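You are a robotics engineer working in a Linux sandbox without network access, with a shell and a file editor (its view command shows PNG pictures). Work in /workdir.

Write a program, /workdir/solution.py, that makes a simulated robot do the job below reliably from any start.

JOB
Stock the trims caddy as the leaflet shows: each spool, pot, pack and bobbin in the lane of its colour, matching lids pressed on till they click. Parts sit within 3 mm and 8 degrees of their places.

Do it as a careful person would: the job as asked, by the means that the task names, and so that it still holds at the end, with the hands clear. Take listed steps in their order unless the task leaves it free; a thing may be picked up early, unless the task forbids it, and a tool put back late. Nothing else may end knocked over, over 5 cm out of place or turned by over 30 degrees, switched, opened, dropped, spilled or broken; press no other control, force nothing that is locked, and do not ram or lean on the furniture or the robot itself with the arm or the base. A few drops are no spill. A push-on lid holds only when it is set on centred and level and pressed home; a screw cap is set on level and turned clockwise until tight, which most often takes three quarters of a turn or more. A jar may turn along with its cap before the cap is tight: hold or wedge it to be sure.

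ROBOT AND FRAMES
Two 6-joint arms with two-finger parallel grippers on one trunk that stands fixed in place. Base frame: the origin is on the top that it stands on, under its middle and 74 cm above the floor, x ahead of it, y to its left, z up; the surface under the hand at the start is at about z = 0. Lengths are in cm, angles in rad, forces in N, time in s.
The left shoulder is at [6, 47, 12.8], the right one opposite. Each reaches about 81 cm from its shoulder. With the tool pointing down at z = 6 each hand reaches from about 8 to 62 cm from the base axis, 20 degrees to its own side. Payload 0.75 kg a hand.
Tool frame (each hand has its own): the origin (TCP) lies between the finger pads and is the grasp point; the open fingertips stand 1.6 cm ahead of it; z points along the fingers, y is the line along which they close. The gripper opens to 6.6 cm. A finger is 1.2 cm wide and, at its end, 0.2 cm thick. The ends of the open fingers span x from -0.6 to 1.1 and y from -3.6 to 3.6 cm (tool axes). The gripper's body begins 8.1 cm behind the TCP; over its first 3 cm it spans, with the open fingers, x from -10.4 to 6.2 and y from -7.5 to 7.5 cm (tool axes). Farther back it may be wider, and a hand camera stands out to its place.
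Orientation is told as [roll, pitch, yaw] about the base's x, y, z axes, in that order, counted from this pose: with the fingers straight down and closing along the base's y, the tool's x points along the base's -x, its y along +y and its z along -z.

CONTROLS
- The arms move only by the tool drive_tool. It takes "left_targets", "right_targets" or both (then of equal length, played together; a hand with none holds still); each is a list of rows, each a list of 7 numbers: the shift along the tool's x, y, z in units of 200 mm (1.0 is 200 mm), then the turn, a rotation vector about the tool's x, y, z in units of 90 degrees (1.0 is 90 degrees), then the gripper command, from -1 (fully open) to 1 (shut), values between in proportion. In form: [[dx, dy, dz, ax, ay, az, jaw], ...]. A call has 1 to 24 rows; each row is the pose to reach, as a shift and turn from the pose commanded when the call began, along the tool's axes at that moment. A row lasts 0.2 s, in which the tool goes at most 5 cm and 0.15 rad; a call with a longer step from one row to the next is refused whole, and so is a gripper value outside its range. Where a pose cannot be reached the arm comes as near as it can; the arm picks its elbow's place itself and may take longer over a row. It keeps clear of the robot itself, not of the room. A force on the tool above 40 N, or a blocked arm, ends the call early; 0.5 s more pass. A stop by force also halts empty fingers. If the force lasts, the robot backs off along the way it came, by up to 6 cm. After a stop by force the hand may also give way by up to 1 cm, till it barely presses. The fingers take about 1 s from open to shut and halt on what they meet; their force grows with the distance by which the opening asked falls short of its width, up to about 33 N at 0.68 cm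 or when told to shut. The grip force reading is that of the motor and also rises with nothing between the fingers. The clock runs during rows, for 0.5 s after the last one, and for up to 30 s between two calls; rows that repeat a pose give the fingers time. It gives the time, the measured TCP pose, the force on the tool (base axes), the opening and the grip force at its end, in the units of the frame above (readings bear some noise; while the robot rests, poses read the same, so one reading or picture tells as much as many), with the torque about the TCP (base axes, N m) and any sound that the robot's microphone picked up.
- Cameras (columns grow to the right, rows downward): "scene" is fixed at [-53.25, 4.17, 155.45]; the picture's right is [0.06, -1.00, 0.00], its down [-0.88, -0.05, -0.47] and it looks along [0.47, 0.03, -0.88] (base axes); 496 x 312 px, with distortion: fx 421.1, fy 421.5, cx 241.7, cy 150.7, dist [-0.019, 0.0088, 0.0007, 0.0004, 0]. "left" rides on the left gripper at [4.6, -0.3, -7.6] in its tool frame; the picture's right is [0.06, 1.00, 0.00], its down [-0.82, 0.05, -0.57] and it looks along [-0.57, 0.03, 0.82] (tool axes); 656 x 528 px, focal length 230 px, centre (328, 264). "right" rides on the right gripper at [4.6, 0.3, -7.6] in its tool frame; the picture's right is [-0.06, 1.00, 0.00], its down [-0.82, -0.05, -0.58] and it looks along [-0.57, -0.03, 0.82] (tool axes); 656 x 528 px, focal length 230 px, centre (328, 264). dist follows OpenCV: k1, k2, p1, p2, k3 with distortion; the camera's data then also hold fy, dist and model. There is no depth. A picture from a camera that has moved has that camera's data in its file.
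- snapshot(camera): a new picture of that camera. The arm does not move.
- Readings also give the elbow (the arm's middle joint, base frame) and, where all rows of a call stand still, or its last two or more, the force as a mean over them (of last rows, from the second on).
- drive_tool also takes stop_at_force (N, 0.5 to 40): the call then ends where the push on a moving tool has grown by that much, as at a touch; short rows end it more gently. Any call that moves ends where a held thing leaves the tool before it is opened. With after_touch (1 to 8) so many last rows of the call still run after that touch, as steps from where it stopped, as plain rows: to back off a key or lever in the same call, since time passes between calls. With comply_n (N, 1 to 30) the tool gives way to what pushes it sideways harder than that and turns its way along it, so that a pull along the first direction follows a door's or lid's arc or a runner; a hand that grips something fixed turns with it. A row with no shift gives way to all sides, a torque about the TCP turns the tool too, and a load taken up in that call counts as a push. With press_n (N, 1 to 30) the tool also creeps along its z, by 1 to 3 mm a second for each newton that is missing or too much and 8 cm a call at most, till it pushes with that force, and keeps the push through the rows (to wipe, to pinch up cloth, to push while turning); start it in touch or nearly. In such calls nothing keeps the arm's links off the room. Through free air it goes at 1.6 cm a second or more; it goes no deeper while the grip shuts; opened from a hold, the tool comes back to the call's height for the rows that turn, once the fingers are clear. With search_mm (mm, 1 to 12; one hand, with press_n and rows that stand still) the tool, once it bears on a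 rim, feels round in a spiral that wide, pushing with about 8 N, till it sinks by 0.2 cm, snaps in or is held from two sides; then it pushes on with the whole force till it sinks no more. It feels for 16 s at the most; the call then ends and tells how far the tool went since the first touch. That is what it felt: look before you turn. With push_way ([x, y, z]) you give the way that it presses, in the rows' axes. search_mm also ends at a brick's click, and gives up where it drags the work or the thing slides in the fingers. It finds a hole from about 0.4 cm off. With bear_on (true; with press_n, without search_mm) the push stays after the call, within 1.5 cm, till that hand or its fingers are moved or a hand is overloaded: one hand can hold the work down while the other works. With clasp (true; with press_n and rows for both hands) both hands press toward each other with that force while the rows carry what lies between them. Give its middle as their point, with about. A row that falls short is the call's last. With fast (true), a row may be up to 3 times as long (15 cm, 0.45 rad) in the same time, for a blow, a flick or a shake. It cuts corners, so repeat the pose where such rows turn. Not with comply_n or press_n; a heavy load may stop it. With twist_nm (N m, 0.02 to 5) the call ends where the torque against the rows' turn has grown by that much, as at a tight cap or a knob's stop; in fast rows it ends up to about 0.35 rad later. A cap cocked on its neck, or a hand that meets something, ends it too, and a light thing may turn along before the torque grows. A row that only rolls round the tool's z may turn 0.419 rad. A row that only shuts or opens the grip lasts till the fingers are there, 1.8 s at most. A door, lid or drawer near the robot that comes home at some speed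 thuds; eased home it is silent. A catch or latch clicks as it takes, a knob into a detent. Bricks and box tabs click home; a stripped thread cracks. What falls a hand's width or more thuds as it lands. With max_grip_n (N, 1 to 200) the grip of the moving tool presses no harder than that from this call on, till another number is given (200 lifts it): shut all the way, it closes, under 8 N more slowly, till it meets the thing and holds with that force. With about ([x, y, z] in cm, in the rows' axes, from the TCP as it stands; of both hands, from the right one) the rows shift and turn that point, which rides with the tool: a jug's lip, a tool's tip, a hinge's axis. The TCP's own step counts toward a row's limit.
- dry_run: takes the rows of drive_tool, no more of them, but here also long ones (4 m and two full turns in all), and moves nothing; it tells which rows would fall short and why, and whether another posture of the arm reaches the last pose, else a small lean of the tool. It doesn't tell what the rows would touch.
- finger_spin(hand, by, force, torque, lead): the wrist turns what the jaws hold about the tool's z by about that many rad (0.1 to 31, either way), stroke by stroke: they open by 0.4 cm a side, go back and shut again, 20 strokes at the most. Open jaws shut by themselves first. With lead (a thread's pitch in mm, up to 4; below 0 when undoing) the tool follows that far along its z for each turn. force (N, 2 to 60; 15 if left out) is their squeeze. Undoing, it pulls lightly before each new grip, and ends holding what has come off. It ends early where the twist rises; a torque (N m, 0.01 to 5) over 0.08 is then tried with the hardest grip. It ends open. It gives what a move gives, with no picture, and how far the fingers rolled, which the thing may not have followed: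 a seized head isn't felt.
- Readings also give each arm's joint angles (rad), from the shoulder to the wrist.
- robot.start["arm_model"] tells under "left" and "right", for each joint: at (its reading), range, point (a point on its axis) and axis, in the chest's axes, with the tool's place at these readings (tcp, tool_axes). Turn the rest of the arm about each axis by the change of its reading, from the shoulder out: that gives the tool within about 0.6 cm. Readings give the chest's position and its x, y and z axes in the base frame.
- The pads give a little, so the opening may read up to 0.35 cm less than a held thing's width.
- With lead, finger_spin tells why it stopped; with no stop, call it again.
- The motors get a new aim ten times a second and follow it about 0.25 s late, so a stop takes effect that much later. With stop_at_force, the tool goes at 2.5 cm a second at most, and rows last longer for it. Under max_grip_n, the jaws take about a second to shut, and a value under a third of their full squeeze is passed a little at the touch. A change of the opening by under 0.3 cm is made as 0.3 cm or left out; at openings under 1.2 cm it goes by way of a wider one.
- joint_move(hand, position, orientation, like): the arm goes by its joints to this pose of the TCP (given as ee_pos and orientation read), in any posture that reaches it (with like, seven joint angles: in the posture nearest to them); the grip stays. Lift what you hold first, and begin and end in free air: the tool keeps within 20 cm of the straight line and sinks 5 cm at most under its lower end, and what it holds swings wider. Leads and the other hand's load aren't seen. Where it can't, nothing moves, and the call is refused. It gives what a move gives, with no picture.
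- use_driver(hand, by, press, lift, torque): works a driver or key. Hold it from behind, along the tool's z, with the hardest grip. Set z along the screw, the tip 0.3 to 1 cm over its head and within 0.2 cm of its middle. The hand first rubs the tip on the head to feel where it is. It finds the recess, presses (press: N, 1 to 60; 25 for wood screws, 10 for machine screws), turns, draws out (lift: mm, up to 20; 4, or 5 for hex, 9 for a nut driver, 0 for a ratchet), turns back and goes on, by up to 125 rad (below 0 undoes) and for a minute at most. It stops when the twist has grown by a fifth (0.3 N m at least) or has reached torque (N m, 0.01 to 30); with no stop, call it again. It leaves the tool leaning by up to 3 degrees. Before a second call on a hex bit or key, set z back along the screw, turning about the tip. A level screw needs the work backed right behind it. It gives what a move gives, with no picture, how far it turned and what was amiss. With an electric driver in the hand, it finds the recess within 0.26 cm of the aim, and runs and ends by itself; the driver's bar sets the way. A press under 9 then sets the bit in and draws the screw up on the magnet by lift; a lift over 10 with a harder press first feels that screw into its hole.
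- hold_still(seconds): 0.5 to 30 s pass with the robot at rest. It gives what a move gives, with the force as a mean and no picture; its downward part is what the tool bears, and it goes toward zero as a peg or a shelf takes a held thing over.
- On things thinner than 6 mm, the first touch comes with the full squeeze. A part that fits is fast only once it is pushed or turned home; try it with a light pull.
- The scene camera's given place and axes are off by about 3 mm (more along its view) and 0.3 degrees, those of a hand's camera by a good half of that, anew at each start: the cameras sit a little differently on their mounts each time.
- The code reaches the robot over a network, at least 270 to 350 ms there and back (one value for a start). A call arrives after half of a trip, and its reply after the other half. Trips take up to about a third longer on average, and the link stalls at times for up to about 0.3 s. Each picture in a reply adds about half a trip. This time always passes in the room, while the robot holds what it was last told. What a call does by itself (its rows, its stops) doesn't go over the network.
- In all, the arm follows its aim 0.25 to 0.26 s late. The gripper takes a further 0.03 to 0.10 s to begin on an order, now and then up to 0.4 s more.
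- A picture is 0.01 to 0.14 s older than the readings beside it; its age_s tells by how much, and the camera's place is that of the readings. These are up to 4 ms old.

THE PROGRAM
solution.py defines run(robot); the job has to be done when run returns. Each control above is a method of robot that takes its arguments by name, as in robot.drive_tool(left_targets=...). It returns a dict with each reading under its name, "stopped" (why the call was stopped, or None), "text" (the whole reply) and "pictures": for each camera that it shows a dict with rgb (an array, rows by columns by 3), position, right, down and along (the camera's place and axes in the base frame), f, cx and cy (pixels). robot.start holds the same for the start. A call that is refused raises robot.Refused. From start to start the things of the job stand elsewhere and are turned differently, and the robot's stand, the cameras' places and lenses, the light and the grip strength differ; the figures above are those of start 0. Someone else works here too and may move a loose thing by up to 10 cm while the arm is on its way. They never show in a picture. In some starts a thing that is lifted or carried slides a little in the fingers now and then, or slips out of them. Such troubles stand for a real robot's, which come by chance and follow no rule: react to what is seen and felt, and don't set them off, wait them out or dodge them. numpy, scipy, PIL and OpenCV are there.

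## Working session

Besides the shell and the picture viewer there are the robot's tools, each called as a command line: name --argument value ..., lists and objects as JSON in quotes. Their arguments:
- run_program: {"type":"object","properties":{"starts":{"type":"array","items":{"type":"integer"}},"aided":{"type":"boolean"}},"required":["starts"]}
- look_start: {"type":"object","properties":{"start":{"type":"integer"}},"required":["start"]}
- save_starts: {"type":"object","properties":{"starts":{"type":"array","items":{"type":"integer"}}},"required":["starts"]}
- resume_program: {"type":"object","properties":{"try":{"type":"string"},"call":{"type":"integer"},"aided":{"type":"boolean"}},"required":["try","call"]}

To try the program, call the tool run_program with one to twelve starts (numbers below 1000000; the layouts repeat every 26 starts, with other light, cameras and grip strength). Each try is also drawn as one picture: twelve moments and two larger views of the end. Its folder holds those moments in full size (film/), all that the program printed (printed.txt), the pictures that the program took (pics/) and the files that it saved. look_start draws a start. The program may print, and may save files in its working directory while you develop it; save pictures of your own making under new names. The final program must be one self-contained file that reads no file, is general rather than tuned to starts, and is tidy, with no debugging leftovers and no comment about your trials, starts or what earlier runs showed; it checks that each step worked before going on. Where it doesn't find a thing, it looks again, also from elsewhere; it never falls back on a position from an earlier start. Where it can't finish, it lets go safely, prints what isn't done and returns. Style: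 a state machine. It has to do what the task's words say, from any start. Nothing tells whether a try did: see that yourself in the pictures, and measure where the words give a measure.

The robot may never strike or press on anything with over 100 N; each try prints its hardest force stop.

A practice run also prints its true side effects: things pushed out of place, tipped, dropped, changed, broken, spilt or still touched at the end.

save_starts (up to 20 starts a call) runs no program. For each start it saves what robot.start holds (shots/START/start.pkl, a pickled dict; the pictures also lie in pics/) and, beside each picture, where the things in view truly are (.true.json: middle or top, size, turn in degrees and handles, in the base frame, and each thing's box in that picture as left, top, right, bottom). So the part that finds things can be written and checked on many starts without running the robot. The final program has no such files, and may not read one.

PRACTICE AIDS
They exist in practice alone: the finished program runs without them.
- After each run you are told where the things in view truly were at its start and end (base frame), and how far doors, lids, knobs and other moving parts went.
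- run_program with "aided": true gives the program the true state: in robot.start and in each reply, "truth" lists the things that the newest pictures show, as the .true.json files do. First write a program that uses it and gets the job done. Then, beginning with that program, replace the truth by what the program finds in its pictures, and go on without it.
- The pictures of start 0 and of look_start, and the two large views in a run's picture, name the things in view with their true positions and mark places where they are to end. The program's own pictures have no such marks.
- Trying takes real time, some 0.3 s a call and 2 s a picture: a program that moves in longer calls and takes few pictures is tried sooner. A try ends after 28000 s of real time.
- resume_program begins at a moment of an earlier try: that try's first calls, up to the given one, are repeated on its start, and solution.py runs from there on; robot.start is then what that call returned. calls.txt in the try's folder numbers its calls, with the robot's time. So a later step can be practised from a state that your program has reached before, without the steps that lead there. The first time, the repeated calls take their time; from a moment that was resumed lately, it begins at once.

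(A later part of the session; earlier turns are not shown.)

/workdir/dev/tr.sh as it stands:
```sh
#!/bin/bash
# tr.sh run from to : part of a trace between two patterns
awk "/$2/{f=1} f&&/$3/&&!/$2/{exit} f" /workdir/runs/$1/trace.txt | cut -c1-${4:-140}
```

```bash
cd /workdir; dev/tr.sh 017_start33 "approach white pack" "approach black spool"; dev/tr.sh 017_start27 "approach pink pack" "approach white pack"; grep "pink pack" runs/017_start27/trace.txt | tail -4;  grep "white pack" runs/017_start33/trace.txt | tail -4; grep "black pack" runs/017_start29/trace.txt | cut -c1-120| head -20
```

```text
[655 1228s] approach white pack true at [27.0, 48.2, 2.9]|0
   plan left cost 0.4 lean 10 grip [0.51 0.   2.23] 10 rest None
   Caddy #658 0.00/0 [0. 0. 0. 0. 0. 0.]
   track #658 0.96/80 [-0.7 -0.2  0.1 -0.  -0.  -0.7]
   track #660 0.95/160 [-0.1 -0.1  0.1  0.  -0.  -0. ]
[660 1239s] grasp  
      slide #662 z 5.10 [ 0.2 -0.4 -0.5] [-0.7 -0.6  2.3] gap 3.01
   held #666 0.86/40 [ 2.9 -0.2 -1.   0.1 -6.  -0.2] true at [27.0, 48.2, 8.7]|1
[666 1249s] carry  
   held #668 0.79/39 [ 0.2  0.1 -0.4 -0.  -0.3  0.1] true seat [-0.  -0.2  7.2]|5
   Caddy #668 0.75/193 [-0.2 -1.1  0.2  0.3  0.2 -0. ]
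[668 1254s] insert  
   held #670 0.83/40 [ 0.2 -0.1 -0.2 -0.  -0.7 -0.2] true seat [0.2 0.2 4. ]|6
   Caddy #670 0.76/186 [ 0.7  0.5  0.3  0.1  0.1 -0. ]
      slide #671 z 9.13 [ 0.3  0.4 -1.2] [ 0.2 -0.7  1.1] gap 1.4
      slide #672 z 8.48 [-0.1  0.  -0.3] [ 0.8 -1.7  1.7] gap 1.4
      slide #673 z 7.83 [-0.2  0.2  1.4] [-0.2 -0.3  1.1] gap 1.4
      slide #674 z 7.03 [ 0.2 -0.1 -0.3] [ 0.9 -0.8  2.2] gap 1.4
      slide #675 z 6.11 [ 0.6 -0.3  7.9] [-2.7  6.7 15. ] gap 1.39
   held #676 0.90/41 [ 0.2  0.  -0.1 -0.1 -0.9 -0.4] true seat [0.4 0.1 1.1]|7
   Caddy #676 0.75/197 [-0.6  0.1  0.2  0.1  0.2 -0. ]
   BIAS pack left tool mm [ 1.  -1.7  0.3] z 7.1 tilt 0.8
[676 1268s] release  true seat [0.4 0.1 1.1]|7
   Caddy #680 0.67/337 [-0.5 -0.  -0.5  0.   0.2 -0. ]
   seated? white pack #680 0.68/80 [ 0.6  0.8  0.1 -0.7  0.4 -0.1] true seat [-0.   0.1  0.7]|17
>>> white pack: in place
[680 1274s] choose  true seat [-0.   0.1  0.7]|17
[447 843s] approach pink pack true at [31.7, 31.5, 2.9]|0
   plan left cost 0.0 lean 0 grip [0.   0.29 2.3 ] 0 rest None
   Caddy #449 0.70/151 [-0.5 -0.1  0.7  0.   0.2 -0. ]
   track #449 0.84/161 [-0.4 -0.  -0.1 -0.4 -0.1 -0.1]
   track #451 0.80/322 [ 0.   0.3  0.3 -0.4 -0.1  0. ]
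[451 849s] grasp  
      slide #453 z 5.10 [ 0.5 -1.   0.5] [ 0.  -0.3  2.1] gap 6.6
   held #457 0.69/121 [-0.2  0.8 -0.6  0.6  0.   0.2] true at [31.7, 31.5, 8.6]|0
[457 859s] carry  
   held #459 0.76/112 [-0.1  8.  -4.6 15.7  0.1 -0.1] true seat [-0.  -0.4  7.6]|0
   Caddy #459 0.68/488 [ 0.6 -1.2 -0.7 -0.2 -0.2  0. ]
[459 863s] insert  
   held #461 0.75/113 [-0.   0.1 -0.7 -0.1 -0.2  0.1] true seat [ 0.  -0.6  4.7]|16
   Caddy #461 0.74/407 [-0.1  1.  -0.1  0.1 -0.1 -0.1]
      slide #462 z 9.76 [ 0.7 -0.9  0.3] [ 0.1 -0.9  1.2] gap 4.92
      slide #463 z 9.11 [-0.1  0.1 -0.5] [-0.6  1.9  0.2] gap 4.92
      slide #464 z 8.46 [-0.9 -0.8  0.1] [ 0.1 -1.   1.2] gap 4.92
      slide #465 z 7.66 [-0.3 -0.6 -0.1] [-0.7 -0.3  1.9] gap 4.92
      slide #466 z 6.74 [-0.3  0.4  5.1] [ 1.8 -1.9 14.8] gap 4.92
   held #467 0.75/113 [-0.   0.  -0.  -0.  -0.1 -0.1] true seat [ 0.  -0.6  1.4]|16
   Caddy #467 0.76/395 [-0.2 -0.4  0.1 -0.  -0.1  0. ]
   BIAS pack left tool mm [-1.1  0.3 -0.3] z 3.8 tilt 0.3
[467 876s] release  true seat [ 0.  -0.6  1.4]|16
   Caddy #471 0.70/542 [-0.4 -0.8 -0.8 -0.1 -0.1  0. ]
   seated? pink pack #471 0.56/80 [ 0.4 -0.7 -0.4  0.7  0.3 -1.3] true seat [0.  1.2 0.1]|90
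>>> pink pack: in place
[471 882s] choose  true seat [0.  1.2 0.1]|90
   seated? pink pack #628 0.51/108 [-0.5  0.3 -0.3 -0.2 -0.5 -1.4] true seat [0.  1.2 0.1]|90
   seated? pink pack #689 0.27/92 [-0.2 -0.1  0.   0.1 -0.   0.2] true seat [0.  1.2 0.1]|90
   seated? pink pack #691 0.46/95 [-0.3 -0.2 -0.6  0.3  0.  -0.2] true seat [0.  1.2 0.1]|90
   seated? pink pack #705 0.52/102 [ 0.4  0.8 -0.5 -0.7  0.9 -1.5] true seat [0.  1.2 0.1]|90
[655 1228s] approach white pack true at [27.0, 48.2, 2.9]|0
   seated? white pack #680 0.68/80 [ 0.6  0.8  0.1 -0.7  0.4 -0.1] true seat [-0.   0.1  0.7]|17
>>> white pack: in place
   seated? white pack #782 0.70/107 [-0.1 -2.  -0.7 -5.  -0.1 -1.1] true seat [-0.   0.1  0.7]|17
   found black pack 0.76 [33.49 43.86  0.76] 90 true at [33.9, 43.4, 0.8]|90
[358 671s] approach black pack true at [33.9, 43.4, 0.8]|90
[379 716s] approach black pack true at [12.2, 15.9, 0.8]|90
   seated? black pack #405 0.54/114 [ 0.2 -0.9 -0.2  0.8  0.3  2.3] true seat [-0.1 -1.5  0.1]|100
>>> black pack: in place
   seated? black pack #539 0.00/63 [-0.9 -0.3  4.1 -2.5  3.5 -0.7] true seat [-0.1 -1.5  0.1]|100
   seated? black pack #541 0.22/97 [-0.5 -0.  -0.  -0.2 -0.1  0. ] true seat [-0.1 -1.5  0.1]|100
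   seated? black pack #543 0.22/131 [-0.2 -0.4  0.  -0.2  0.1 -0.4] true seat [-0.1 -1.5  0.1]|100
   seated? black pack #545 0.40/98 [ 0.5 -0.4 -0.1  0.3  0.6  0.4] true seat [-0.1 -1.5  0.1]|100
>>> black pack: needs a closer look
[545 1013s] seek black pack true seat [-0.1 -1.5  0.1]|100
   seated? black pack #547 0.50/80 [-0.5 -0.   0.   0.  -0.5 -0. ] true seat [-0.1 -1.5  0.1]|100
   seated? black pack #555 0.00/30 [-0.1 -0.7 -0.4  0.6  0.  -0.4] true seat [-0.1 -1.5  0.1]|100
   seated? black pack #557 0.39/97 [ 0.4  0.7 -0.6 -0.7  0.8  1. ] true seat [-0.1 -1.5  0.1]|100
   seated? black pack #559 0.00/0 [0. 0. 0. 0. 0. 0.] true seat [-0.1 -1.5  0.1]|100
   seated? black pack #562 0.18/131 [ 0.5  0.3 -0.1 -0.1  0.4  0.3] true seat [-0.1 -1.5  0.1]|100
>>> black pack: needs a closer look
[562 1051s] seek black pack true seat [-0.1 -1.5  0.1]|100
   seated? black pack #564 0.00/114 [ 0.3  0.5 -0.2 -0.7  0.  -0.1] true seat [-0.1 -1.5  0.1]|100
   seated? black pack #566 0.39/131 [-1.2  0.4 -1.3 -0.5  0.3  1.3] true seat [-0.1 -1.5  0.1]|100
```

```bash
cd /workdir; ls; wc -l src/*.py; ls runs | tail -20; cat dev/build.py
```

```text
bak
dev
pics
runs
shots
solution.py
src
start0
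v
  168 src/a_geometry.py
  231 src/b_view.py
  184 src/c_landmarks.py
  119 src/d_shapes.py
  137 src/e_arm.py
  132 src/f_scene.py
  263 src/g_finding.py
  259 src/h_planning.py
  104 src/i_survey.py
  324 src/j_job.py
 1921 total
010_start6
010_start9
011_start13
011_start2
012_start13
012_start2
013_start13
013_start2
014_start13
014_start2
015_start2
016_start2
017_start26
017_start27
017_start29
017_start33
017_start35
017_start37
017_start41
017_start43
import glob,sys
src=''.join(open(f).read() for f in sorted(glob.glob('/workdir/src/*.py')))
if len(sys.argv)>1 and sys.argv[1]!='final':
    src+='\n\n'+open('/workdir/dev/devhook.py').read()
    for f in sys.argv[1:]:
        if f!='log': src+='\n\n'+open(f).read()
    src+='\n\n_run=run\ndef run(robot):\n    r=Rec(robot)\n    try: _run(r)\n    finally: r.save()\n'
open('/workdir/solution.py','w').write(src)
compile(src,'solution.py','exec'); print(len(src.splitlines()),'lines')
```

```bash
cd /workdir; cat src/j_job.py
```

```text
# ---------------------------------------------------------------- the job

MOST_SETBACKS, MOST_SEARCHES = 9, 4


class Job:
    """The state machine. Each state is a method that returns the next one, or None at the end."""

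    def __init__(self, robot):
        self.robot, self.scene = robot, Scene(robot)
        self.arm = self.scene.arms[0]
        self.part = self.move = self.hold = self.place = None
        self.surveys = self.inspections = self.setbacks_running = 0

    def run(self):
        state = self.wake
        while state:
            try:
                state, self.setbacks_running = state(), 0
            except (Setback, self.robot.Refused) as setback:
                print(f"{self.part.name if self.part else 'survey'}: {setback}")
                self.setbacks_running += 1
                if self.part:
                    self.part.setbacks += 1
                state = self.recover if self.setbacks_running < 4 else self.finish if state != self.finish else None
        left = [part.name for part in self.scene.parts if not part.seated]
        print("Not done: " + ", ".join(left) if left else "The caddy is stocked.")

    # ------------------------------------------------------------ states

    def wake(self):
        """Bring both arms to their parking places and set their cameras' white balance."""
        for arm in self.scene.arms:
            travel(self.scene, arm, view_pose(arm, *PARKED))
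            arm.table_colour = table_colour([arm.picture()["rgb"], self.robot.start["pictures"][arm.side]["rgb"]])
        return self.survey

    def survey(self):
        self.surveys += 1
        if self.surveys > 3:
            return self.finish
        survey(self.scene, [(0, 0, 0), (-5, 0, 2), (3, 0, 3)][self.surveys - 1])
        return self.choose

    def choose(self):
        """Take the next part in the leaflet's order, once every part that went missing has been looked for."""
        for self.part in self.scene.parts:
            if self.part.pose is None and self.part.searches < 2:
                return self.seek
        waiting = [part for part in self.scene.parts if not part.seated and part.setbacks < MOST_SETBACKS
                   and (part.pose is not None or part.searches < MOST_SEARCHES)
                   and (part.kind != "lid" or self.scene.part("pot", part.colour).seated)]
        if not waiting:
            self.part = None
            return self.inspect
        self.part = min(waiting, key=lambda part: (KINDS.index(part.kind), part.setbacks // 3))
        return self.seek if self.part.pose is None else self.approach

    def seek(self):
        """Look for a part round the place where it was last seen, or else all over the table."""
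        scene, part = self.scene, self.part
        part.searches += 1
        if part.last_seen is not None and part.searches % 2:
            views = self.look_round(part.last_seen, 4, 19 + part.searches)
            xs, ys = part.last_seen[:2, None] + (-15, 15)
        else:
            views, offset = [], shift(*(part.searches - 2) * np.array([-1, 0, 1.0]))
            for self.arm in (self.arm, scene.other(self.arm)):
                views += tour(scene, self.arm, [offset @ view_pose(self.arm, *place) for place in (OVERVIEW, *SWEEP)])
            xs, ys = TABLE_XS, 0.88 * scene.sides()
        self.review(views)
        find(scene, views, xs, ys)
        return self.choose

    def approach(self):
        """Bring a hand over the part and see that it is still there."""
        scene, part = self.scene, self.part
        self.move = plan_move(scene, part)
        if self.move is None:
            part.lose()
            raise Setback("there is no way to take it to its place")
        self.arm = arm = self.move.arm
        park(scene, scene.other(arm))
        arm.opening = OPEN
        travel(scene, arm, self.move.tool(part.pose) @ shift(z=-STANDOFF))
        views = [scene.look(arm)]
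        if self.caddy_has_moved(views[0]):
            return self.find_caddy
        self.follow_part(views)
        arm.opening = self.move.grip.openings()[0]
        arm.slide(self.move.tool(part.pose) @ shift(z=-3.8))
        self.follow_part(views + [scene.look(arm)])
        return self.grasp

    def grasp(self):
        arm, part, grip = self.arm, self.part, self.move.grip
        target = self.move.tool(part.pose)
        part.failed_grasps.append(target)
        arm.slide(target @ shift(z=-1.3), 0.8)
        arm.slide(target, 0.5)
        arm.settle(target)
        miss = step_between(target, arm.pose)
        part.lose()
        if np.linalg.norm(miss[:3]) > 0.5:
            raise Setback("the fingers met something on the way")
        arm.grip(0)
        if not -0.55 < arm.gap - grip.widths[0] < 0.15:
            arm.grip(grip.openings()[0])
            raise Setback("the fingers did not close on it")
        self.hold = invert(grip.poses[0] @ nudge(miss * (1, 0, 1, 0, 1, 0)))
        arm.slide(shift(z=2.5) @ arm.pose, 0.8)
        arm.slide(shift(z=3) @ arm.pose)
        part.failed_grasps.pop()
        self.look_at_load()
        return self.carry

    def carry(self):
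        """Bring the part over its seat, or over a rest on the table if it has to be taken anew."""
        scene, arm, part = self.scene, self.arm, self.part
        grip = Grips(invert(self.hold)[None], self.move.grip.widths, np.zeros(1))
        seating = self.move.rest is None and part.setbacks < MOST_SETBACKS
        goal = scene.caddy.pose @ part.seat if seating else self.move.rest
        costs, turned = ([np.inf], None) if goal is None else reach_for(scene, arm, part, goal, grip, seating)
        if costs[0] > self.move.cost + 8:
            seating, turned = False, [any_rest(scene, arm, part, grip)]
        travel(scene, arm, shift(z=STANDOFF if seating else 4) @ turned[0] @ grip.poses[0], carry(self.hold, part.shape.skin))
        view = self.look_at_load()
        if self.caddy_has_moved(view):
            return self.find_caddy
        self.place = invert(scene.caddy.pose) @ turned[0] if seating else turned[0]
        return self.insert if seating else self.set_down

    def set_down(self):
        arm, target = self.arm, self.place @ invert(self.hold)
        arm.slide(shift(z=1) @ target, 0.8)
        arm.slide(shift(z=-0.15) @ target, 0.3)
        self.part.pose, self.part.failed_grasps = shift(*(arm.pose @ self.hold - self.place)[:2, 3]) @ self.place, []
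        self.part.transfers += 1
        self.part.setbacks += self.part.transfers > 3
        self.let_go()
        return self.choose

    def insert(self):
        """Lower the part on to its pin or into its pocket, aiming by a picture that shows both."""
        scene, arm, part = self.scene, self.arm, self.part
        seat = scene.caddy.pose @ self.place

        def lower(height, speed=0.3):
            """Send the foot to a height over the mouth of its seat, and tell at what height it ends."""
            arm.slide(shift(z=part.depth + height) @ seat @ invert(self.hold), speed)
            return (arm.pose @ self.hold - seat)[2, 3] - part.depth

        for peck in range(4):
            lower(2.3, 0.8)
            view = self.look_at_load()
            fit = scene.caddy.sight(view, self.mask(view), scene.caddy.pose, 0.2)
            if fit.support < 0.35:
                return self.find_caddy
            scene.move_caddy(fit.pose)
            seat = fit.pose @ self.place
            for height in (1.6, 0.95, 0.3):
                lower(height)
            entered = -0.15 if part.kind == "lid" else -0.3
            reached = lower(-0.5)
            if reached > entered and arm.force[2] < 7:
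                reached = lower(-0.9)
            if reached > entered and peck > (part.kind == "lid"):
                arm.press(4, search_mm=3)
                reached = (arm.pose @ self.hold - seat)[2, 3] - part.depth
            if reached < entered:
                lower(-part.depth - 0.1, 0.4)
                return self.press if part.kind == "lid" else self.release
            lower(3, 0.8)
        raise Setback("it does not go in")

    def press(self):
        arm = self.arm
        for force in (18, 30, 30):
            if not arm.snapped:
                arm.press(force)
        if not arm.snapped:
            arm.play(arm.line(arm.pose, shift(z=-2.5) @ arm.pose), stop_at_force=40)
        if not arm.snapped:
            raise Setback("it did not click")
        return self.release

    def release(self):
        """Let go of the part and see that it sits where it should."""
        part = self.part
        part.last_seen = (self.arm.pose @ self.hold)[:3, 3]
        self.let_go()
        if not self.check_seat(part, [self.scene.look(self.arm)]):
            raise Setback("it does not show in its place")
        print(f"{part.name}: in place")
        return self.choose

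    def find_caddy(self):
        """Find the caddy again, from higher up."""
        scene, arm = self.scene, self.arm
        load = carry(self.hold, self.part.shape.skin) if arm.holding else None
        middle = scene.caddy.pose[:3, 3]
        for dx, dy in ((0, 6), (-7, 12), (7, 12)):
            try:
                travel(scene, arm, shift(*middle[:2]) @ view_pose(arm, 4 + dx, dy, 20, -0.3, 0.2), load)
            except Setback:
                continue
            view = scene.look(arm)
            found = search_caddy(view, self.mask(view, seated=False))
            if found:
                scene.move_caddy(found[1].pose)
                return self.carry if arm.holding else self.choose
        raise Setback("the caddy is not to be seen")

    def inspect(self):
        """Look over the whole caddy once more, and go back to whatever is not in its place."""
        self.inspections += 1
        seated = [part for part in self.scene.parts if part.seated]
        if self.inspections > 3 or not seated:
            return self.finish
        views = self.look_round(self.scene.caddy.pose[:3, 3], 4, 22)
        for part in seated:
            covered = part.kind == "pot" and self.scene.part("lid", part.colour).seated
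            if not covered and not self.check_seat(part, views):
                print(f"{part.name}: needs a closer look")
                part.lose()
        return self.finish if all(part.seated for part in seated) else self.choose

    def recover(self):
        """Get clear after a setback, and go on with the part if it is still in the hand."""
        arm, part = self.arm, self.part
        if self.scene.leaflet.pose is None:
            return self.survey
        if arm.holding:
            arm.slide(shift(z=max(0.0, 10 - (arm.pose @ self.hold)[2, 3])) @ arm.pose, 0.8)
            return self.carry if part.setbacks < MOST_SETBACKS + 3 else self.finish
        if arm.opening == 0:
            part.last_seen = arm.pose[:3, 3] * (1, 1, 0) + 2 * UP
            arm.grip(self.move.grip.openings()[0])
        if arm.pose[2, 3] < 9:
            arm.slide(arm.pose @ shift(z=-3.5), 0.8)
        return self.choose

    def finish(self):
        """Lower whatever is still held, let go and take both hands away."""
        arm = self.arm
        if arm.holding:
            gap = self.scene.gap_under(self.part.shape, arm.pose @ self.hold)
            arm.slide(shift(z=-gap) @ arm.pose, 0.5, stop_at_force=15)
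            self.let_go()
        for arm in (arm, self.scene.other(arm)):
            park(self.scene, arm)

    # ------------------------------------------------------------ steps that several states share

    def mask(self, view, seated=True):
        """Where a view is free of the fingers, their load and the parts."""
        load = [Body(self.part.shape, view.tool @ self.hold)] if self.arm.holding else []
        return view.mask(load + [part for part in self.scene.known() if seated or not part.seated])

    def caddy_has_moved(self, view):
        fit = self.scene.caddy.sight(view, self.mask(view), self.scene.caddy.pose, 0.35)
        if fit.count > 150 and fit.support > 0.45:
            self.scene.move_caddy(fit.pose)
        return fit.count > 150 and fit.support < 0.3

    def follow_part(self, views):
        fit = track(self.scene, self.part, views)
        if fit.support < FAIR or distance(fit.pose, self.part.pose) > 1.5:
            self.part.lose()
            raise Setback("it is not where it was")
        self.part.pose = levelled(self.scene, self.part, fit.pose)

    def look_at_load(self):
        view = self.scene.look(self.arm)
        fit = fit_held(self.part, view, self.hold)
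        if not self.arm.holding:
            raise Setback("it has slipped out")
        if fit.support > 0.3:
            self.hold = invert(view.tool) @ fit.pose
        self.arm.snapped = False
        return view

    def let_go(self):
        arm = self.arm
        arm.grip(self.move.grip.openings()[0])
        arm.slide(arm.pose @ shift(z=-2.5), 0.6)
        arm.slide(arm.pose @ shift(z=-3))

    def look_round(self, point, count, away):
        """Views of a point from several sides, by the arm that is nearer to it."""
        self.arm = min(self.scene.arms, key=lambda arm: np.linalg.norm(point - arm.shoulder) - 8 * (arm is self.arm))
        park(self.scene, self.scene.other(self.arm))
        return tour(self.scene, self.arm, vantages(self.scene, self.arm, point, count, away))

    def check_seat(self, part, views):
        """Whether some view shows the part on its seat; if so it is noted as seated."""
        for view in views:
            caddy = self.scene.caddy.sight(view, self.mask(view), self.scene.caddy.pose, 0.25)
            fit = fit_seated(self.scene, part, view, caddy.pose)
            error = step_between(caddy.pose @ part.seat, fit.pose)
            if (caddy.support > 0.3 and fit.support > FAIR and fit.count > 30 and np.linalg.norm(error[:3]) < 0.3
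                    and np.linalg.norm(error[3:]) < 0.12):
                part.seated, part.pose = True, self.scene.caddy.pose @ part.seat
                return True
        return False

    def review(self, views):
        """Bring the scene up to date with new views: the caddy, missing parts on their seats and moved parts."""
        scene = self.scene
        for view in views:
            found = self.caddy_has_moved(view) and search_caddy(view, self.mask(view, seated=False))
            if found:
                scene.move_caddy(found[1].pose)
        for part in scene.parts:
            if part.pose is None:
                self.check_seat(part, views)
            elif not part.seated and has_gone(scene, part, views):
                part.lose()


def run(robot):
    Job(robot).run()
```

```bash
cd /workdir; cat src/a_geometry.py src/b_view.py
```

```text
"""Stock the trims caddy in the leaflet's order: bobbins, pots, lids, packs, spools.

Lengths are in cm and angles in rad. A pose is a 4 x 4 matrix; most helpers also take stacks of them.
"""
import copy
from dataclasses import dataclass
from functools import cached_property
from itertools import product

import cv2
import numpy as np
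from scipy.ndimage import distance_transform_edt, gaussian_filter1d, label, map_coordinates
from scipy.optimize import least_squares
from scipy.spatial.transform import Rotation

cv2.setNumThreads(1)


# ---------------------------------------------------------------- geometry

UP = np.array([0.0, 0.0, 1.0])
DOWNWARD = np.diag([-1.0, 1.0, -1.0])


def unit(v):
    return v / (np.linalg.norm(v, axis=-1, keepdims=True) + 1e-12)


def turn(axis, angle):
    """Rotation matrices about the x (0), y (1) or z (2) axis."""
    i, j = (axis + 1) % 3, (axis + 2) % 3
    R = np.zeros(np.shape(angle) + (3, 3))
    R[..., axis, axis] = 1
    R[..., i, i] = R[..., j, j] = np.cos(angle)
    R[..., j, i] = np.sin(angle)
    R[..., i, j] = -np.sin(angle)
    return R


def rotation(vector):
    vector = np.array(vector, float)
    return Rotation.from_rotvec(vector.reshape(-1, 3)).as_matrix().reshape(vector.shape + (3,))


def frame(R=np.eye(3), p=(0, 0, 0)):
    T = np.zeros(np.broadcast_shapes(np.shape(R)[:-2], np.shape(p)[:-1]) + (4, 4))
    T[..., :3, :3], T[..., :3, 3], T[..., 3, 3] = R, p, 1
    return T


def shift(x=0.0, y=0.0, z=0.0):
    return frame(p=(x, y, z))


def invert(T):
    Rt = np.swapaxes(T[..., :3, :3], -1, -2)
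    return frame(Rt, -(Rt @ T[..., :3, 3:])[..., 0])


def carry(T, points):
    return points @ np.swapaxes(T[..., :3, :3], -1, -2) + T[..., None, :3, 3]


def nudge(step):
    """The pose made of a shift and a rotation vector."""
    step = np.asarray(step, float)
    return frame(rotation(step[..., 3:]), step[..., :3])


def step_between(A, B):
    """The shift and rotation vector that lead from A to B, in the axes of A."""
    D = invert(A) @ B
    spin = Rotation.from_matrix(D[..., :3, :3].reshape(-1, 3, 3)).as_rotvec()
    return np.concatenate([D[..., :3, 3], spin.reshape(D.shape[:-2] + (3,))], -1)


def covariance(pose, about, sigmas):
    """The covariance, in a pose's own axes, of independent shifts and turns along the axes of another frame."""
    D = invert(pose) @ about
    R = D[:3, :3]
    J = np.block([[R, np.cross(D[:3, 3], R.T).T], [np.zeros((3, 3)), R]])
    return J @ np.diag(np.square(sigmas)) @ J.T


def distance(A, B):
    return np.linalg.norm(A[..., :3, 3] - B[..., :3, 3], axis=-1)


def heading(T):
    return np.arctan2(T[..., 1, 0], T[..., 0, 0])


def slant(T):
    """The angle between a pose's z axis and the vertical."""
    return np.arccos(np.clip(T[..., 2, 2], -1, 1))


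def aim(yaw, lean=0.0, roll=0.0):
    """A tool orientation whose fingers lean from straight down toward the given heading."""
    return turn(2, yaw) @ turn(1, -np.asarray(lean)) @ DOWNWARD @ turn(2, roll)


def grid(*axes):
    return np.stack(np.meshgrid(*axes, indexing="ij"), -1).reshape(-1, len(axes))


def span(low, high, step):
    return np.linspace(low, high, int(np.ceil(abs(high - low) / step - 1e-9)) + 1)


def cells(low, high, step):
    bounds = span(low, high, step)
    return (bounds[1:] + bounds[:-1]) / 2


def ramp(values, low, high):
    return np.clip((values - low) / (high - low), 0, 1)


# ---------------------------------------------------------------- arm kinematics

SHOULDERS = {"left": np.array([6, 47, 12.8]), "right": np.array([6, -47, 12.8])}
UPPER_ARM = np.array([5.955, 0, 30.0])
FOREARM, HAND = 30.0, 19.97
WRIST_TO_TOOL = np.array([[0, 0, 1.0], [0, 1, 0], [-1, 0, 0]])


def arm_chain(shoulder, q):
    """Elbow, wrist and tool pose for the six joint angles."""
    upper = turn(2, q[..., 0]) @ turn(1, q[..., 1])
    elbow = shoulder + upper @ UPPER_ARM
    fore = upper @ turn(1, q[..., 2] - np.pi / 2)
    wrist = elbow + FOREARM * fore[..., 0]
    hand = fore @ turn(0, q[..., 3]) @ turn(1, q[..., 4]) @ turn(0, q[..., 5])
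    return elbow, wrist, frame(hand @ WRIST_TO_TOOL, wrist + HAND * hand[..., 0])


def arm_joints(shoulder, T):
    """Joint angles for a tool pose; NaN where it is out of reach."""
    wrist = T[..., :3, 3] - HAND * T[..., :3, 2] - shoulder
    radius, height = np.hypot(wrist[..., 0], wrist[..., 1]), wrist[..., 2]
    far, upper = np.hypot(radius, height), np.linalg.norm(UPPER_ARM)
    cosine = (upper ** 2 + far ** 2 - FOREARM ** 2) / (2 * upper * far)
    rise = np.arctan2(radius, height) - np.arccos(np.where(abs(cosine) <= 1, cosine, np.nan))
    waist = np.arctan2(wrist[..., 1], wrist[..., 0])
    lift = rise - np.arctan2(UPPER_ARM[0], UPPER_ARM[2])
    dip = np.arctan2(radius - upper * np.sin(rise), height - upper * np.cos(rise))
    fore = turn(2, waist) @ turn(1, dip - np.pi / 2)
    M = np.swapaxes(fore, -1, -2) @ T[..., :3, :3] @ WRIST_TO_TOOL.T
    return np.stack([waist, lift, dip - lift, np.arctan2(M[..., 1, 0], -M[..., 2, 0]),
                     np.arccos(np.clip(M[..., 0, 0], -1, 1)), np.arctan2(M[..., 0, 1], M[..., 0, 2])], -1)


class Calibration:
    """How an arm's true tool pose differs from its readings: joint, base and tool offsets."""

    SPREAD = np.r_[0.012, 0.015, 0.02, 0.035, 0.04, 0.04, [0.5] * 3, [0.004] * 3, [0.25] * 3, [0.005] * 3]

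    def __init__(self, side, offsets=np.zeros(18)):
        self.offsets = offsets
        self.base = shift(*SHOULDERS[side]) @ nudge(offsets[6:12])
        self.tip = nudge(offsets[12:])

    def pose(self, q):
        return self.base @ arm_chain(np.zeros(3), q + self.offsets[:6])[2] @ self.tip

    def joints(self, T):
        return arm_joints(np.zeros(3), invert(self.base) @ T @ invert(self.tip)) - self.offsets[:6]


# ---------------------------------------------------------------- pictures and edge fitting

GREY, BLACK, PINK, GREEN, WOOD, HIDDEN = range(6)
TABLE_LEVEL = 140.0
FINGER_TIP, FINGER_MIDDLE = 1.65, 0.29
# Points on a finger are given as x, distance outside the pad, z. The outline is what the hand camera sees.
FINGER_OUTLINE = np.array([[-1.11, 0.25, -1.0], [-0.18, 0.0, 1.67], [0.77, 0.0, 1.67], [0.77, 0.3, 1.67],
                           [1.33, 1.41, -1.0]])
FINGER_HULLS = (np.vstack([FINGER_OUTLINE, [[1.75, 2.2, -3.0], [-2.15, 0.5, -4.0], [-2.4, 0.4, -5.5], [0, 0.2, -8.1]]]),
                np.array([[2.4, 0.9, -4.0], [2.4, 2.5, -4.0], [2.6, 2.6, -4.8], [2.8, 2.7, -7.0], [0, 0.2, -8.1],
                          [-2.15, 0.5, -4.0]]))


def on_finger(points, gap, sign):
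    return (points + (0, gap / 2, 0)) * (1, sign, 1)


def table_colour(pictures):
    """The mean colour of the bright, nearly neutral surfaces, which are mostly the table."""
    pixels = np.vstack([cv2.blur(rgb[:200], (5, 5))[::6, ::6].reshape(-1, 3) for rgb in pictures]) + 1.0
    level = pixels.mean(1)
    chroma = -np.diff(np.log(pixels), axis=1)
    bright = level > np.percentile(level, 55)
    cast = np.median(chroma[bright], 0)
    for radius in (0.15, 0.1, 0.06, 0.06):
        tint = np.linalg.norm(chroma - cast, axis=1)
        near = tint <= max(radius, np.percentile(tint[bright], 10))
        cast = np.median(chroma[near & bright], 0)
    return np.median(pixels[near & (level > 0.5 * np.median(level[bright]))], 0)


def classify(rgb):
    soft = cv2.GaussianBlur(rgb.astype(np.float32), (0, 0), 1.0)
    logs = np.log(soft + 10)
    red, yellow = logs[..., 0] - logs[..., 1], logs[..., 1] - logs[..., 2]
    level = soft.mean(2) / TABLE_LEVEL
    kinds = np.where(level < 0.52, BLACK, GREY).astype(np.uint8)
    kinds[(red < -0.085) & (level > 0.3)] = GREEN
    kinds[(red > 0.19) & (level > 0.17)] = PINK
    kinds[(yellow > 0.17) & (red > 0.08) & (yellow > 0.55 * red) & (level > 0.17)] = WOOD
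    return kinds


def vividness(rgb):
    """High for the pink of the parts, lower for the mauve of the cloth, zero for grey."""
    return np.log(cv2.GaussianBlur(rgb.astype(np.float32), (0, 0), 1.2) + 10) @ np.float32([1, -0.1, -0.9])


class View:
    """A white-balanced picture from a hand camera, with the joint angles at which it was taken."""

    def __init__(self, arm, picture):
        self.arm, self.q, self.gap = arm, arm.q.copy(), arm.gap
        self.focal, self.centre = picture["f"], np.array([picture["cx"], picture["cy"]]) - 0.5
        self.rgb = np.clip(picture["rgb"] * (TABLE_LEVEL / arm.table_colour) + 0.5, 0, 255).astype(np.uint8)
        self.kinds = classify(self.rgb)
        self.size = np.array(self.kinds.shape[::-1])
        self.clear = np.zeros(self.kinds.shape, np.uint8)
        self.clear[3:-35, 3:-3] = 1
        self.locate()

    def locate(self):
        self.tool = self.arm.calibration.pose(self.q)
        self.pose = self.tool @ self.arm.mount
        self.eye = self.pose[:3, 3]

    def project(self, points):
        local = (points - self.eye) @ self.pose[:3, :3]
        depth = local[..., 2]
        return local[..., :2] / np.maximum(depth, 0.3)[..., None] * self.focal + self.centre, depth

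    def rays(self, pixels):
        local = np.concatenate([(pixels - self.centre) / self.focal, np.ones(pixels.shape[:-1] + (1,))], -1)
        return local @ self.pose[:3, :3].T

    def read(self, image, pixels, outside=0):
        at = np.rint(pixels).astype(int)
        inside = ((at >= 0) & (at < self.size)).all(-1)
        at = np.where(inside[..., None], at, 0)
        return np.where(inside, image[at[..., 1], at[..., 0]], outside)

    def blank(self, mask, points, margin=2):
        """Clear a mask where the convex body with these corner points shows."""
        pixels, depth = self.project(points)
        if (depth > 0.3).sum() > 2:
            hull = cv2.convexHull(np.rint(np.clip(pixels[depth > 0.3], -8000, 8000)).astype(np.int32))
            cv2.fillConvexPoly(mask, hull, 0)
            cv2.polylines(mask, [hull], True, 0, 2 * margin + 1)

    def mask(self, bodies=(), margin=3):
        """Where neither the fingers nor the given bodies hide the scene."""
        mask = self.clear.copy()
        for sign in (-1, 1):
            for hull in FINGER_HULLS:
                self.blank(mask, carry(self.tool, on_finger(hull, self.gap, sign)), margin)
        for body in bodies:
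            self.blank(mask, body.skin())
        return mask


@dataclass
class Fit:
    pose: np.ndarray
    information: np.ndarray
    support: float
    count: int


def edge_offsets(view, pixels, normals, reach, channel):
    """How far along each normal the likeliest edge lies, and how clear it is (0 to 1)."""
    steps = np.arange(-np.ceil(reach) - 2, np.ceil(reach) + 2.01, 0.5)
    spots = pixels[:, None] + steps[:, None] * normals[:, None]
    across = (normals[:, ::-1] * (1, -1))[:, None]
    profile = sum(cv2.remap(view.rgb, (spots + k * across).astype(np.float32), None, cv2.INTER_CUBIC,
                            borderMode=cv2.BORDER_REPLICATE).astype(np.float32) for k in (-1, 0, 1)) / 3
    slope = 2 * gaussian_filter1d(profile, 1.2, axis=1, order=1)
    strength = np.sqrt((slope ** 2).mean(2)) if channel is None else np.maximum(-slope @ np.float32(channel), 0)
    knee = 2.0 + 0.03 * profile.mean(2)
    clarity = (strength ** 2 / (strength ** 2 + knee ** 2))[:, 1:-1]
    before, here, after = strength[:, :-2], strength[:, 1:-1], strength[:, 2:]
    peak = (here > before) & (here >= after) & (abs(steps[1:-1]) <= reach)
    offsets = steps[1:-1] + 0.25 * (after - before) / np.maximum(2 * here - before - after, 1e-6)
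    merit = np.where(peak, clarity * here ** 0.3 * np.exp(-(steps[1:-1] / reach) ** 2), 0)
    best = np.arange(len(pixels)), merit.argmax(1)
    return np.where(peak[best], offsets[best], 0), np.where(peak[best], clarity[best], 0)


def fit_outline(outline, views, masks, pose, spread, reaches, channel=None, slack=0.0, anchor=None):
    """Move a model until its edges lie on those in the views.

    outline(eye) gives edge points and tangents in the model's frame; seen from the eye, the model lies to
    the left of each tangent. spread is the uncertainty of the anchor pose, slack that of each view's place.
    """
    anchor = pose if anchor is None else anchor
    prior = np.diag(np.asarray(spread, float) ** -2) if np.ndim(spread) == 1 else np.linalg.inv(spread)
    drifts = np.zeros((len(views), 2))
    size = 6 + drifts.size
    for reach in reaches:
        rows, offsets, clarities = [np.zeros((0, size))], [[]], [[]]
        for index, (view, mask) in enumerate(zip(views, masks)):
            points, tangents = outline(carry(invert(pose), view.eye[None])[0])
            to_camera = invert(view.pose) @ pose
            pixels, depth = view.project(carry(pose, points))
            scale = view.focal / np.maximum(depth, 0.3)
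            pixels += drifts[index] * scale[:, None]
            seen = (depth > 1.5) & (view.read(mask, pixels) > 0)
            if not seen.any():
                continue
            points, pixels, scale = points[seen], pixels[seen], scale[seen, None]
            slopes = (pixels - view.centre) / view.focal
            along = tangents[seen] @ to_camera[:3, :3].T
            normals = unit(along[:, :2] - slopes * along[:, 2:])[:, ::-1] * (-1, 1)
            offset, clarity = edge_offsets(view, pixels, normals, reach, channel)
            clarity *= view.read(mask, pixels + offset[:, None] * normals)
            pull = np.c_[normals, -(normals * slopes).sum(1)] * scale @ to_camera[:3, :3]
            row = np.zeros((len(points), size))
            row[:, :3], row[:, 3:6] = pull, np.cross(points, pull)
            row[:, 6 + 2 * index:8 + 2 * index] = normals * scale
            rows.append(row), offsets.append(offset), clarities.append(clarity)
        rows, offsets, clarities = np.vstack(rows), np.concatenate(offsets), np.concatenate(clarities)
        stiffness = np.eye(size) / max(slack, 1e-4) ** 2
        stiffness[:6, :6] = prior
        back = stiffness @ np.r_[step_between(pose, anchor), -drifts.ravel()]
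        step = np.zeros(size)
        for width in (0.6 * reach, 0.35 * reach, 0.25 * reach):
            weights = clarities / (1 + ((offsets - rows @ step) / max(width, 0.45)) ** 2) ** 2
            normal = rows.T @ (rows * weights[:, None]) / max(1.0, 0.3 * reach) ** 2
            step = np.linalg.solve(normal + stiffness, rows.T @ (weights * offsets) / max(1.0, 0.3 * reach) ** 2 + back)
        pose = pose @ nudge(step[:6])
        drifts += step[6:].reshape(-1, 2)
    hits = clarities * np.exp(-((offsets - rows @ step) / 1.0) ** 2)
    return Fit(pose, normal[:6, :6], hits.sum() / max(len(hits), 1), len(hits))


def segment(start, end, step, trim=0.0):
    """Edge points and tangents along a straight line."""
    start, end = np.asarray(start, float), np.asarray(end, float)
    length = np.linalg.norm(end - start)
    tangent = (end - start) / length
    places = span(trim, length - trim, step)[:, None]
    return np.c_[start + places * tangent, np.tile(tangent, (len(places), 1))]


def rectangle(x, y, z, half_x, half_y, step):
    corners = np.array([[1, -1, 0], [1, 1, 0], [-1, 1, 0], [-1, -1, 0]]) * (half_x, half_y, 0) + (x, y, z)
    return np.vstack([segment(corners[k - 1], corners[k], step, 0.25) for k in range(4)])


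def circle(x, y, z, radius, count):
    angles = (np.arange(count) + 0.5) * 2 * np.pi / count
    cos, sin, one = np.cos(angles), np.sin(angles), np.ones(count)
    return np.c_[x + radius * cos, y + radius * sin, z * one, -sin, cos, 0 * one]


def reverse(edges):
    return edges * (1, 1, 1, -1, -1, -1)


def box_corners(low, high):
    return grid(*zip(low, high)).astype(float)


def fit_mount(views):
    """The camera's true place on the hand, from where the finger ends show in views with one opening."""
    view = copy.copy(views[0])
    view.rgb = np.mean([other.rgb for other in views], 0).astype(np.uint8)
    edges = []
    for sign in (-1, 1):
        corners = on_finger(FINGER_OUTLINE, view.gap, sign)
        lines = np.vstack([segment(corners[k], corners[k + 1], 0.1, 0.15) for k in (0, 1, 3)])
        edges.append(lines if sign < 0 else reverse(lines))
    edges = np.vstack(edges)
    fit = fit_outline(lambda eye: (edges[:, :3], edges[:, 3:]), [view], [view.clear], view.tool,
                      [0.2, 0.15, 0.2, 0.002, 0.002, 0.002], (14, 10, 7, 5, 3, 2, 2), (-0.33, -0.33, -0.33))
    return invert(fit.pose) @ view.pose if fit.support > 0.4 else view.arm.mount


def climb(score, poses, spread, rounds=10, crowd=120, settle=None):
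    """Improve poses by scoring ever narrower random crowds around the best ones so far."""
    random = np.random.default_rng(0)
    poses = poses.reshape(-1, 4, 4)
    for k in range(rounds):
        steps = random.standard_normal((crowd, 6)) * spread * 0.1 ** (k / rounds)
        fresh = poses[np.arange(crowd) % len(poses)] @ nudge(steps)
        fresh[-1] = poses[0] @ nudge(step_between(poses[0], poses).mean(0)) if k else poses[0]
        poses = np.concatenate([poses, settle(fresh) if settle else fresh])
        scores = score(poses)
        poses = poses[np.argsort(-scores)[:6]]
    return poses[0], scores.max()
```

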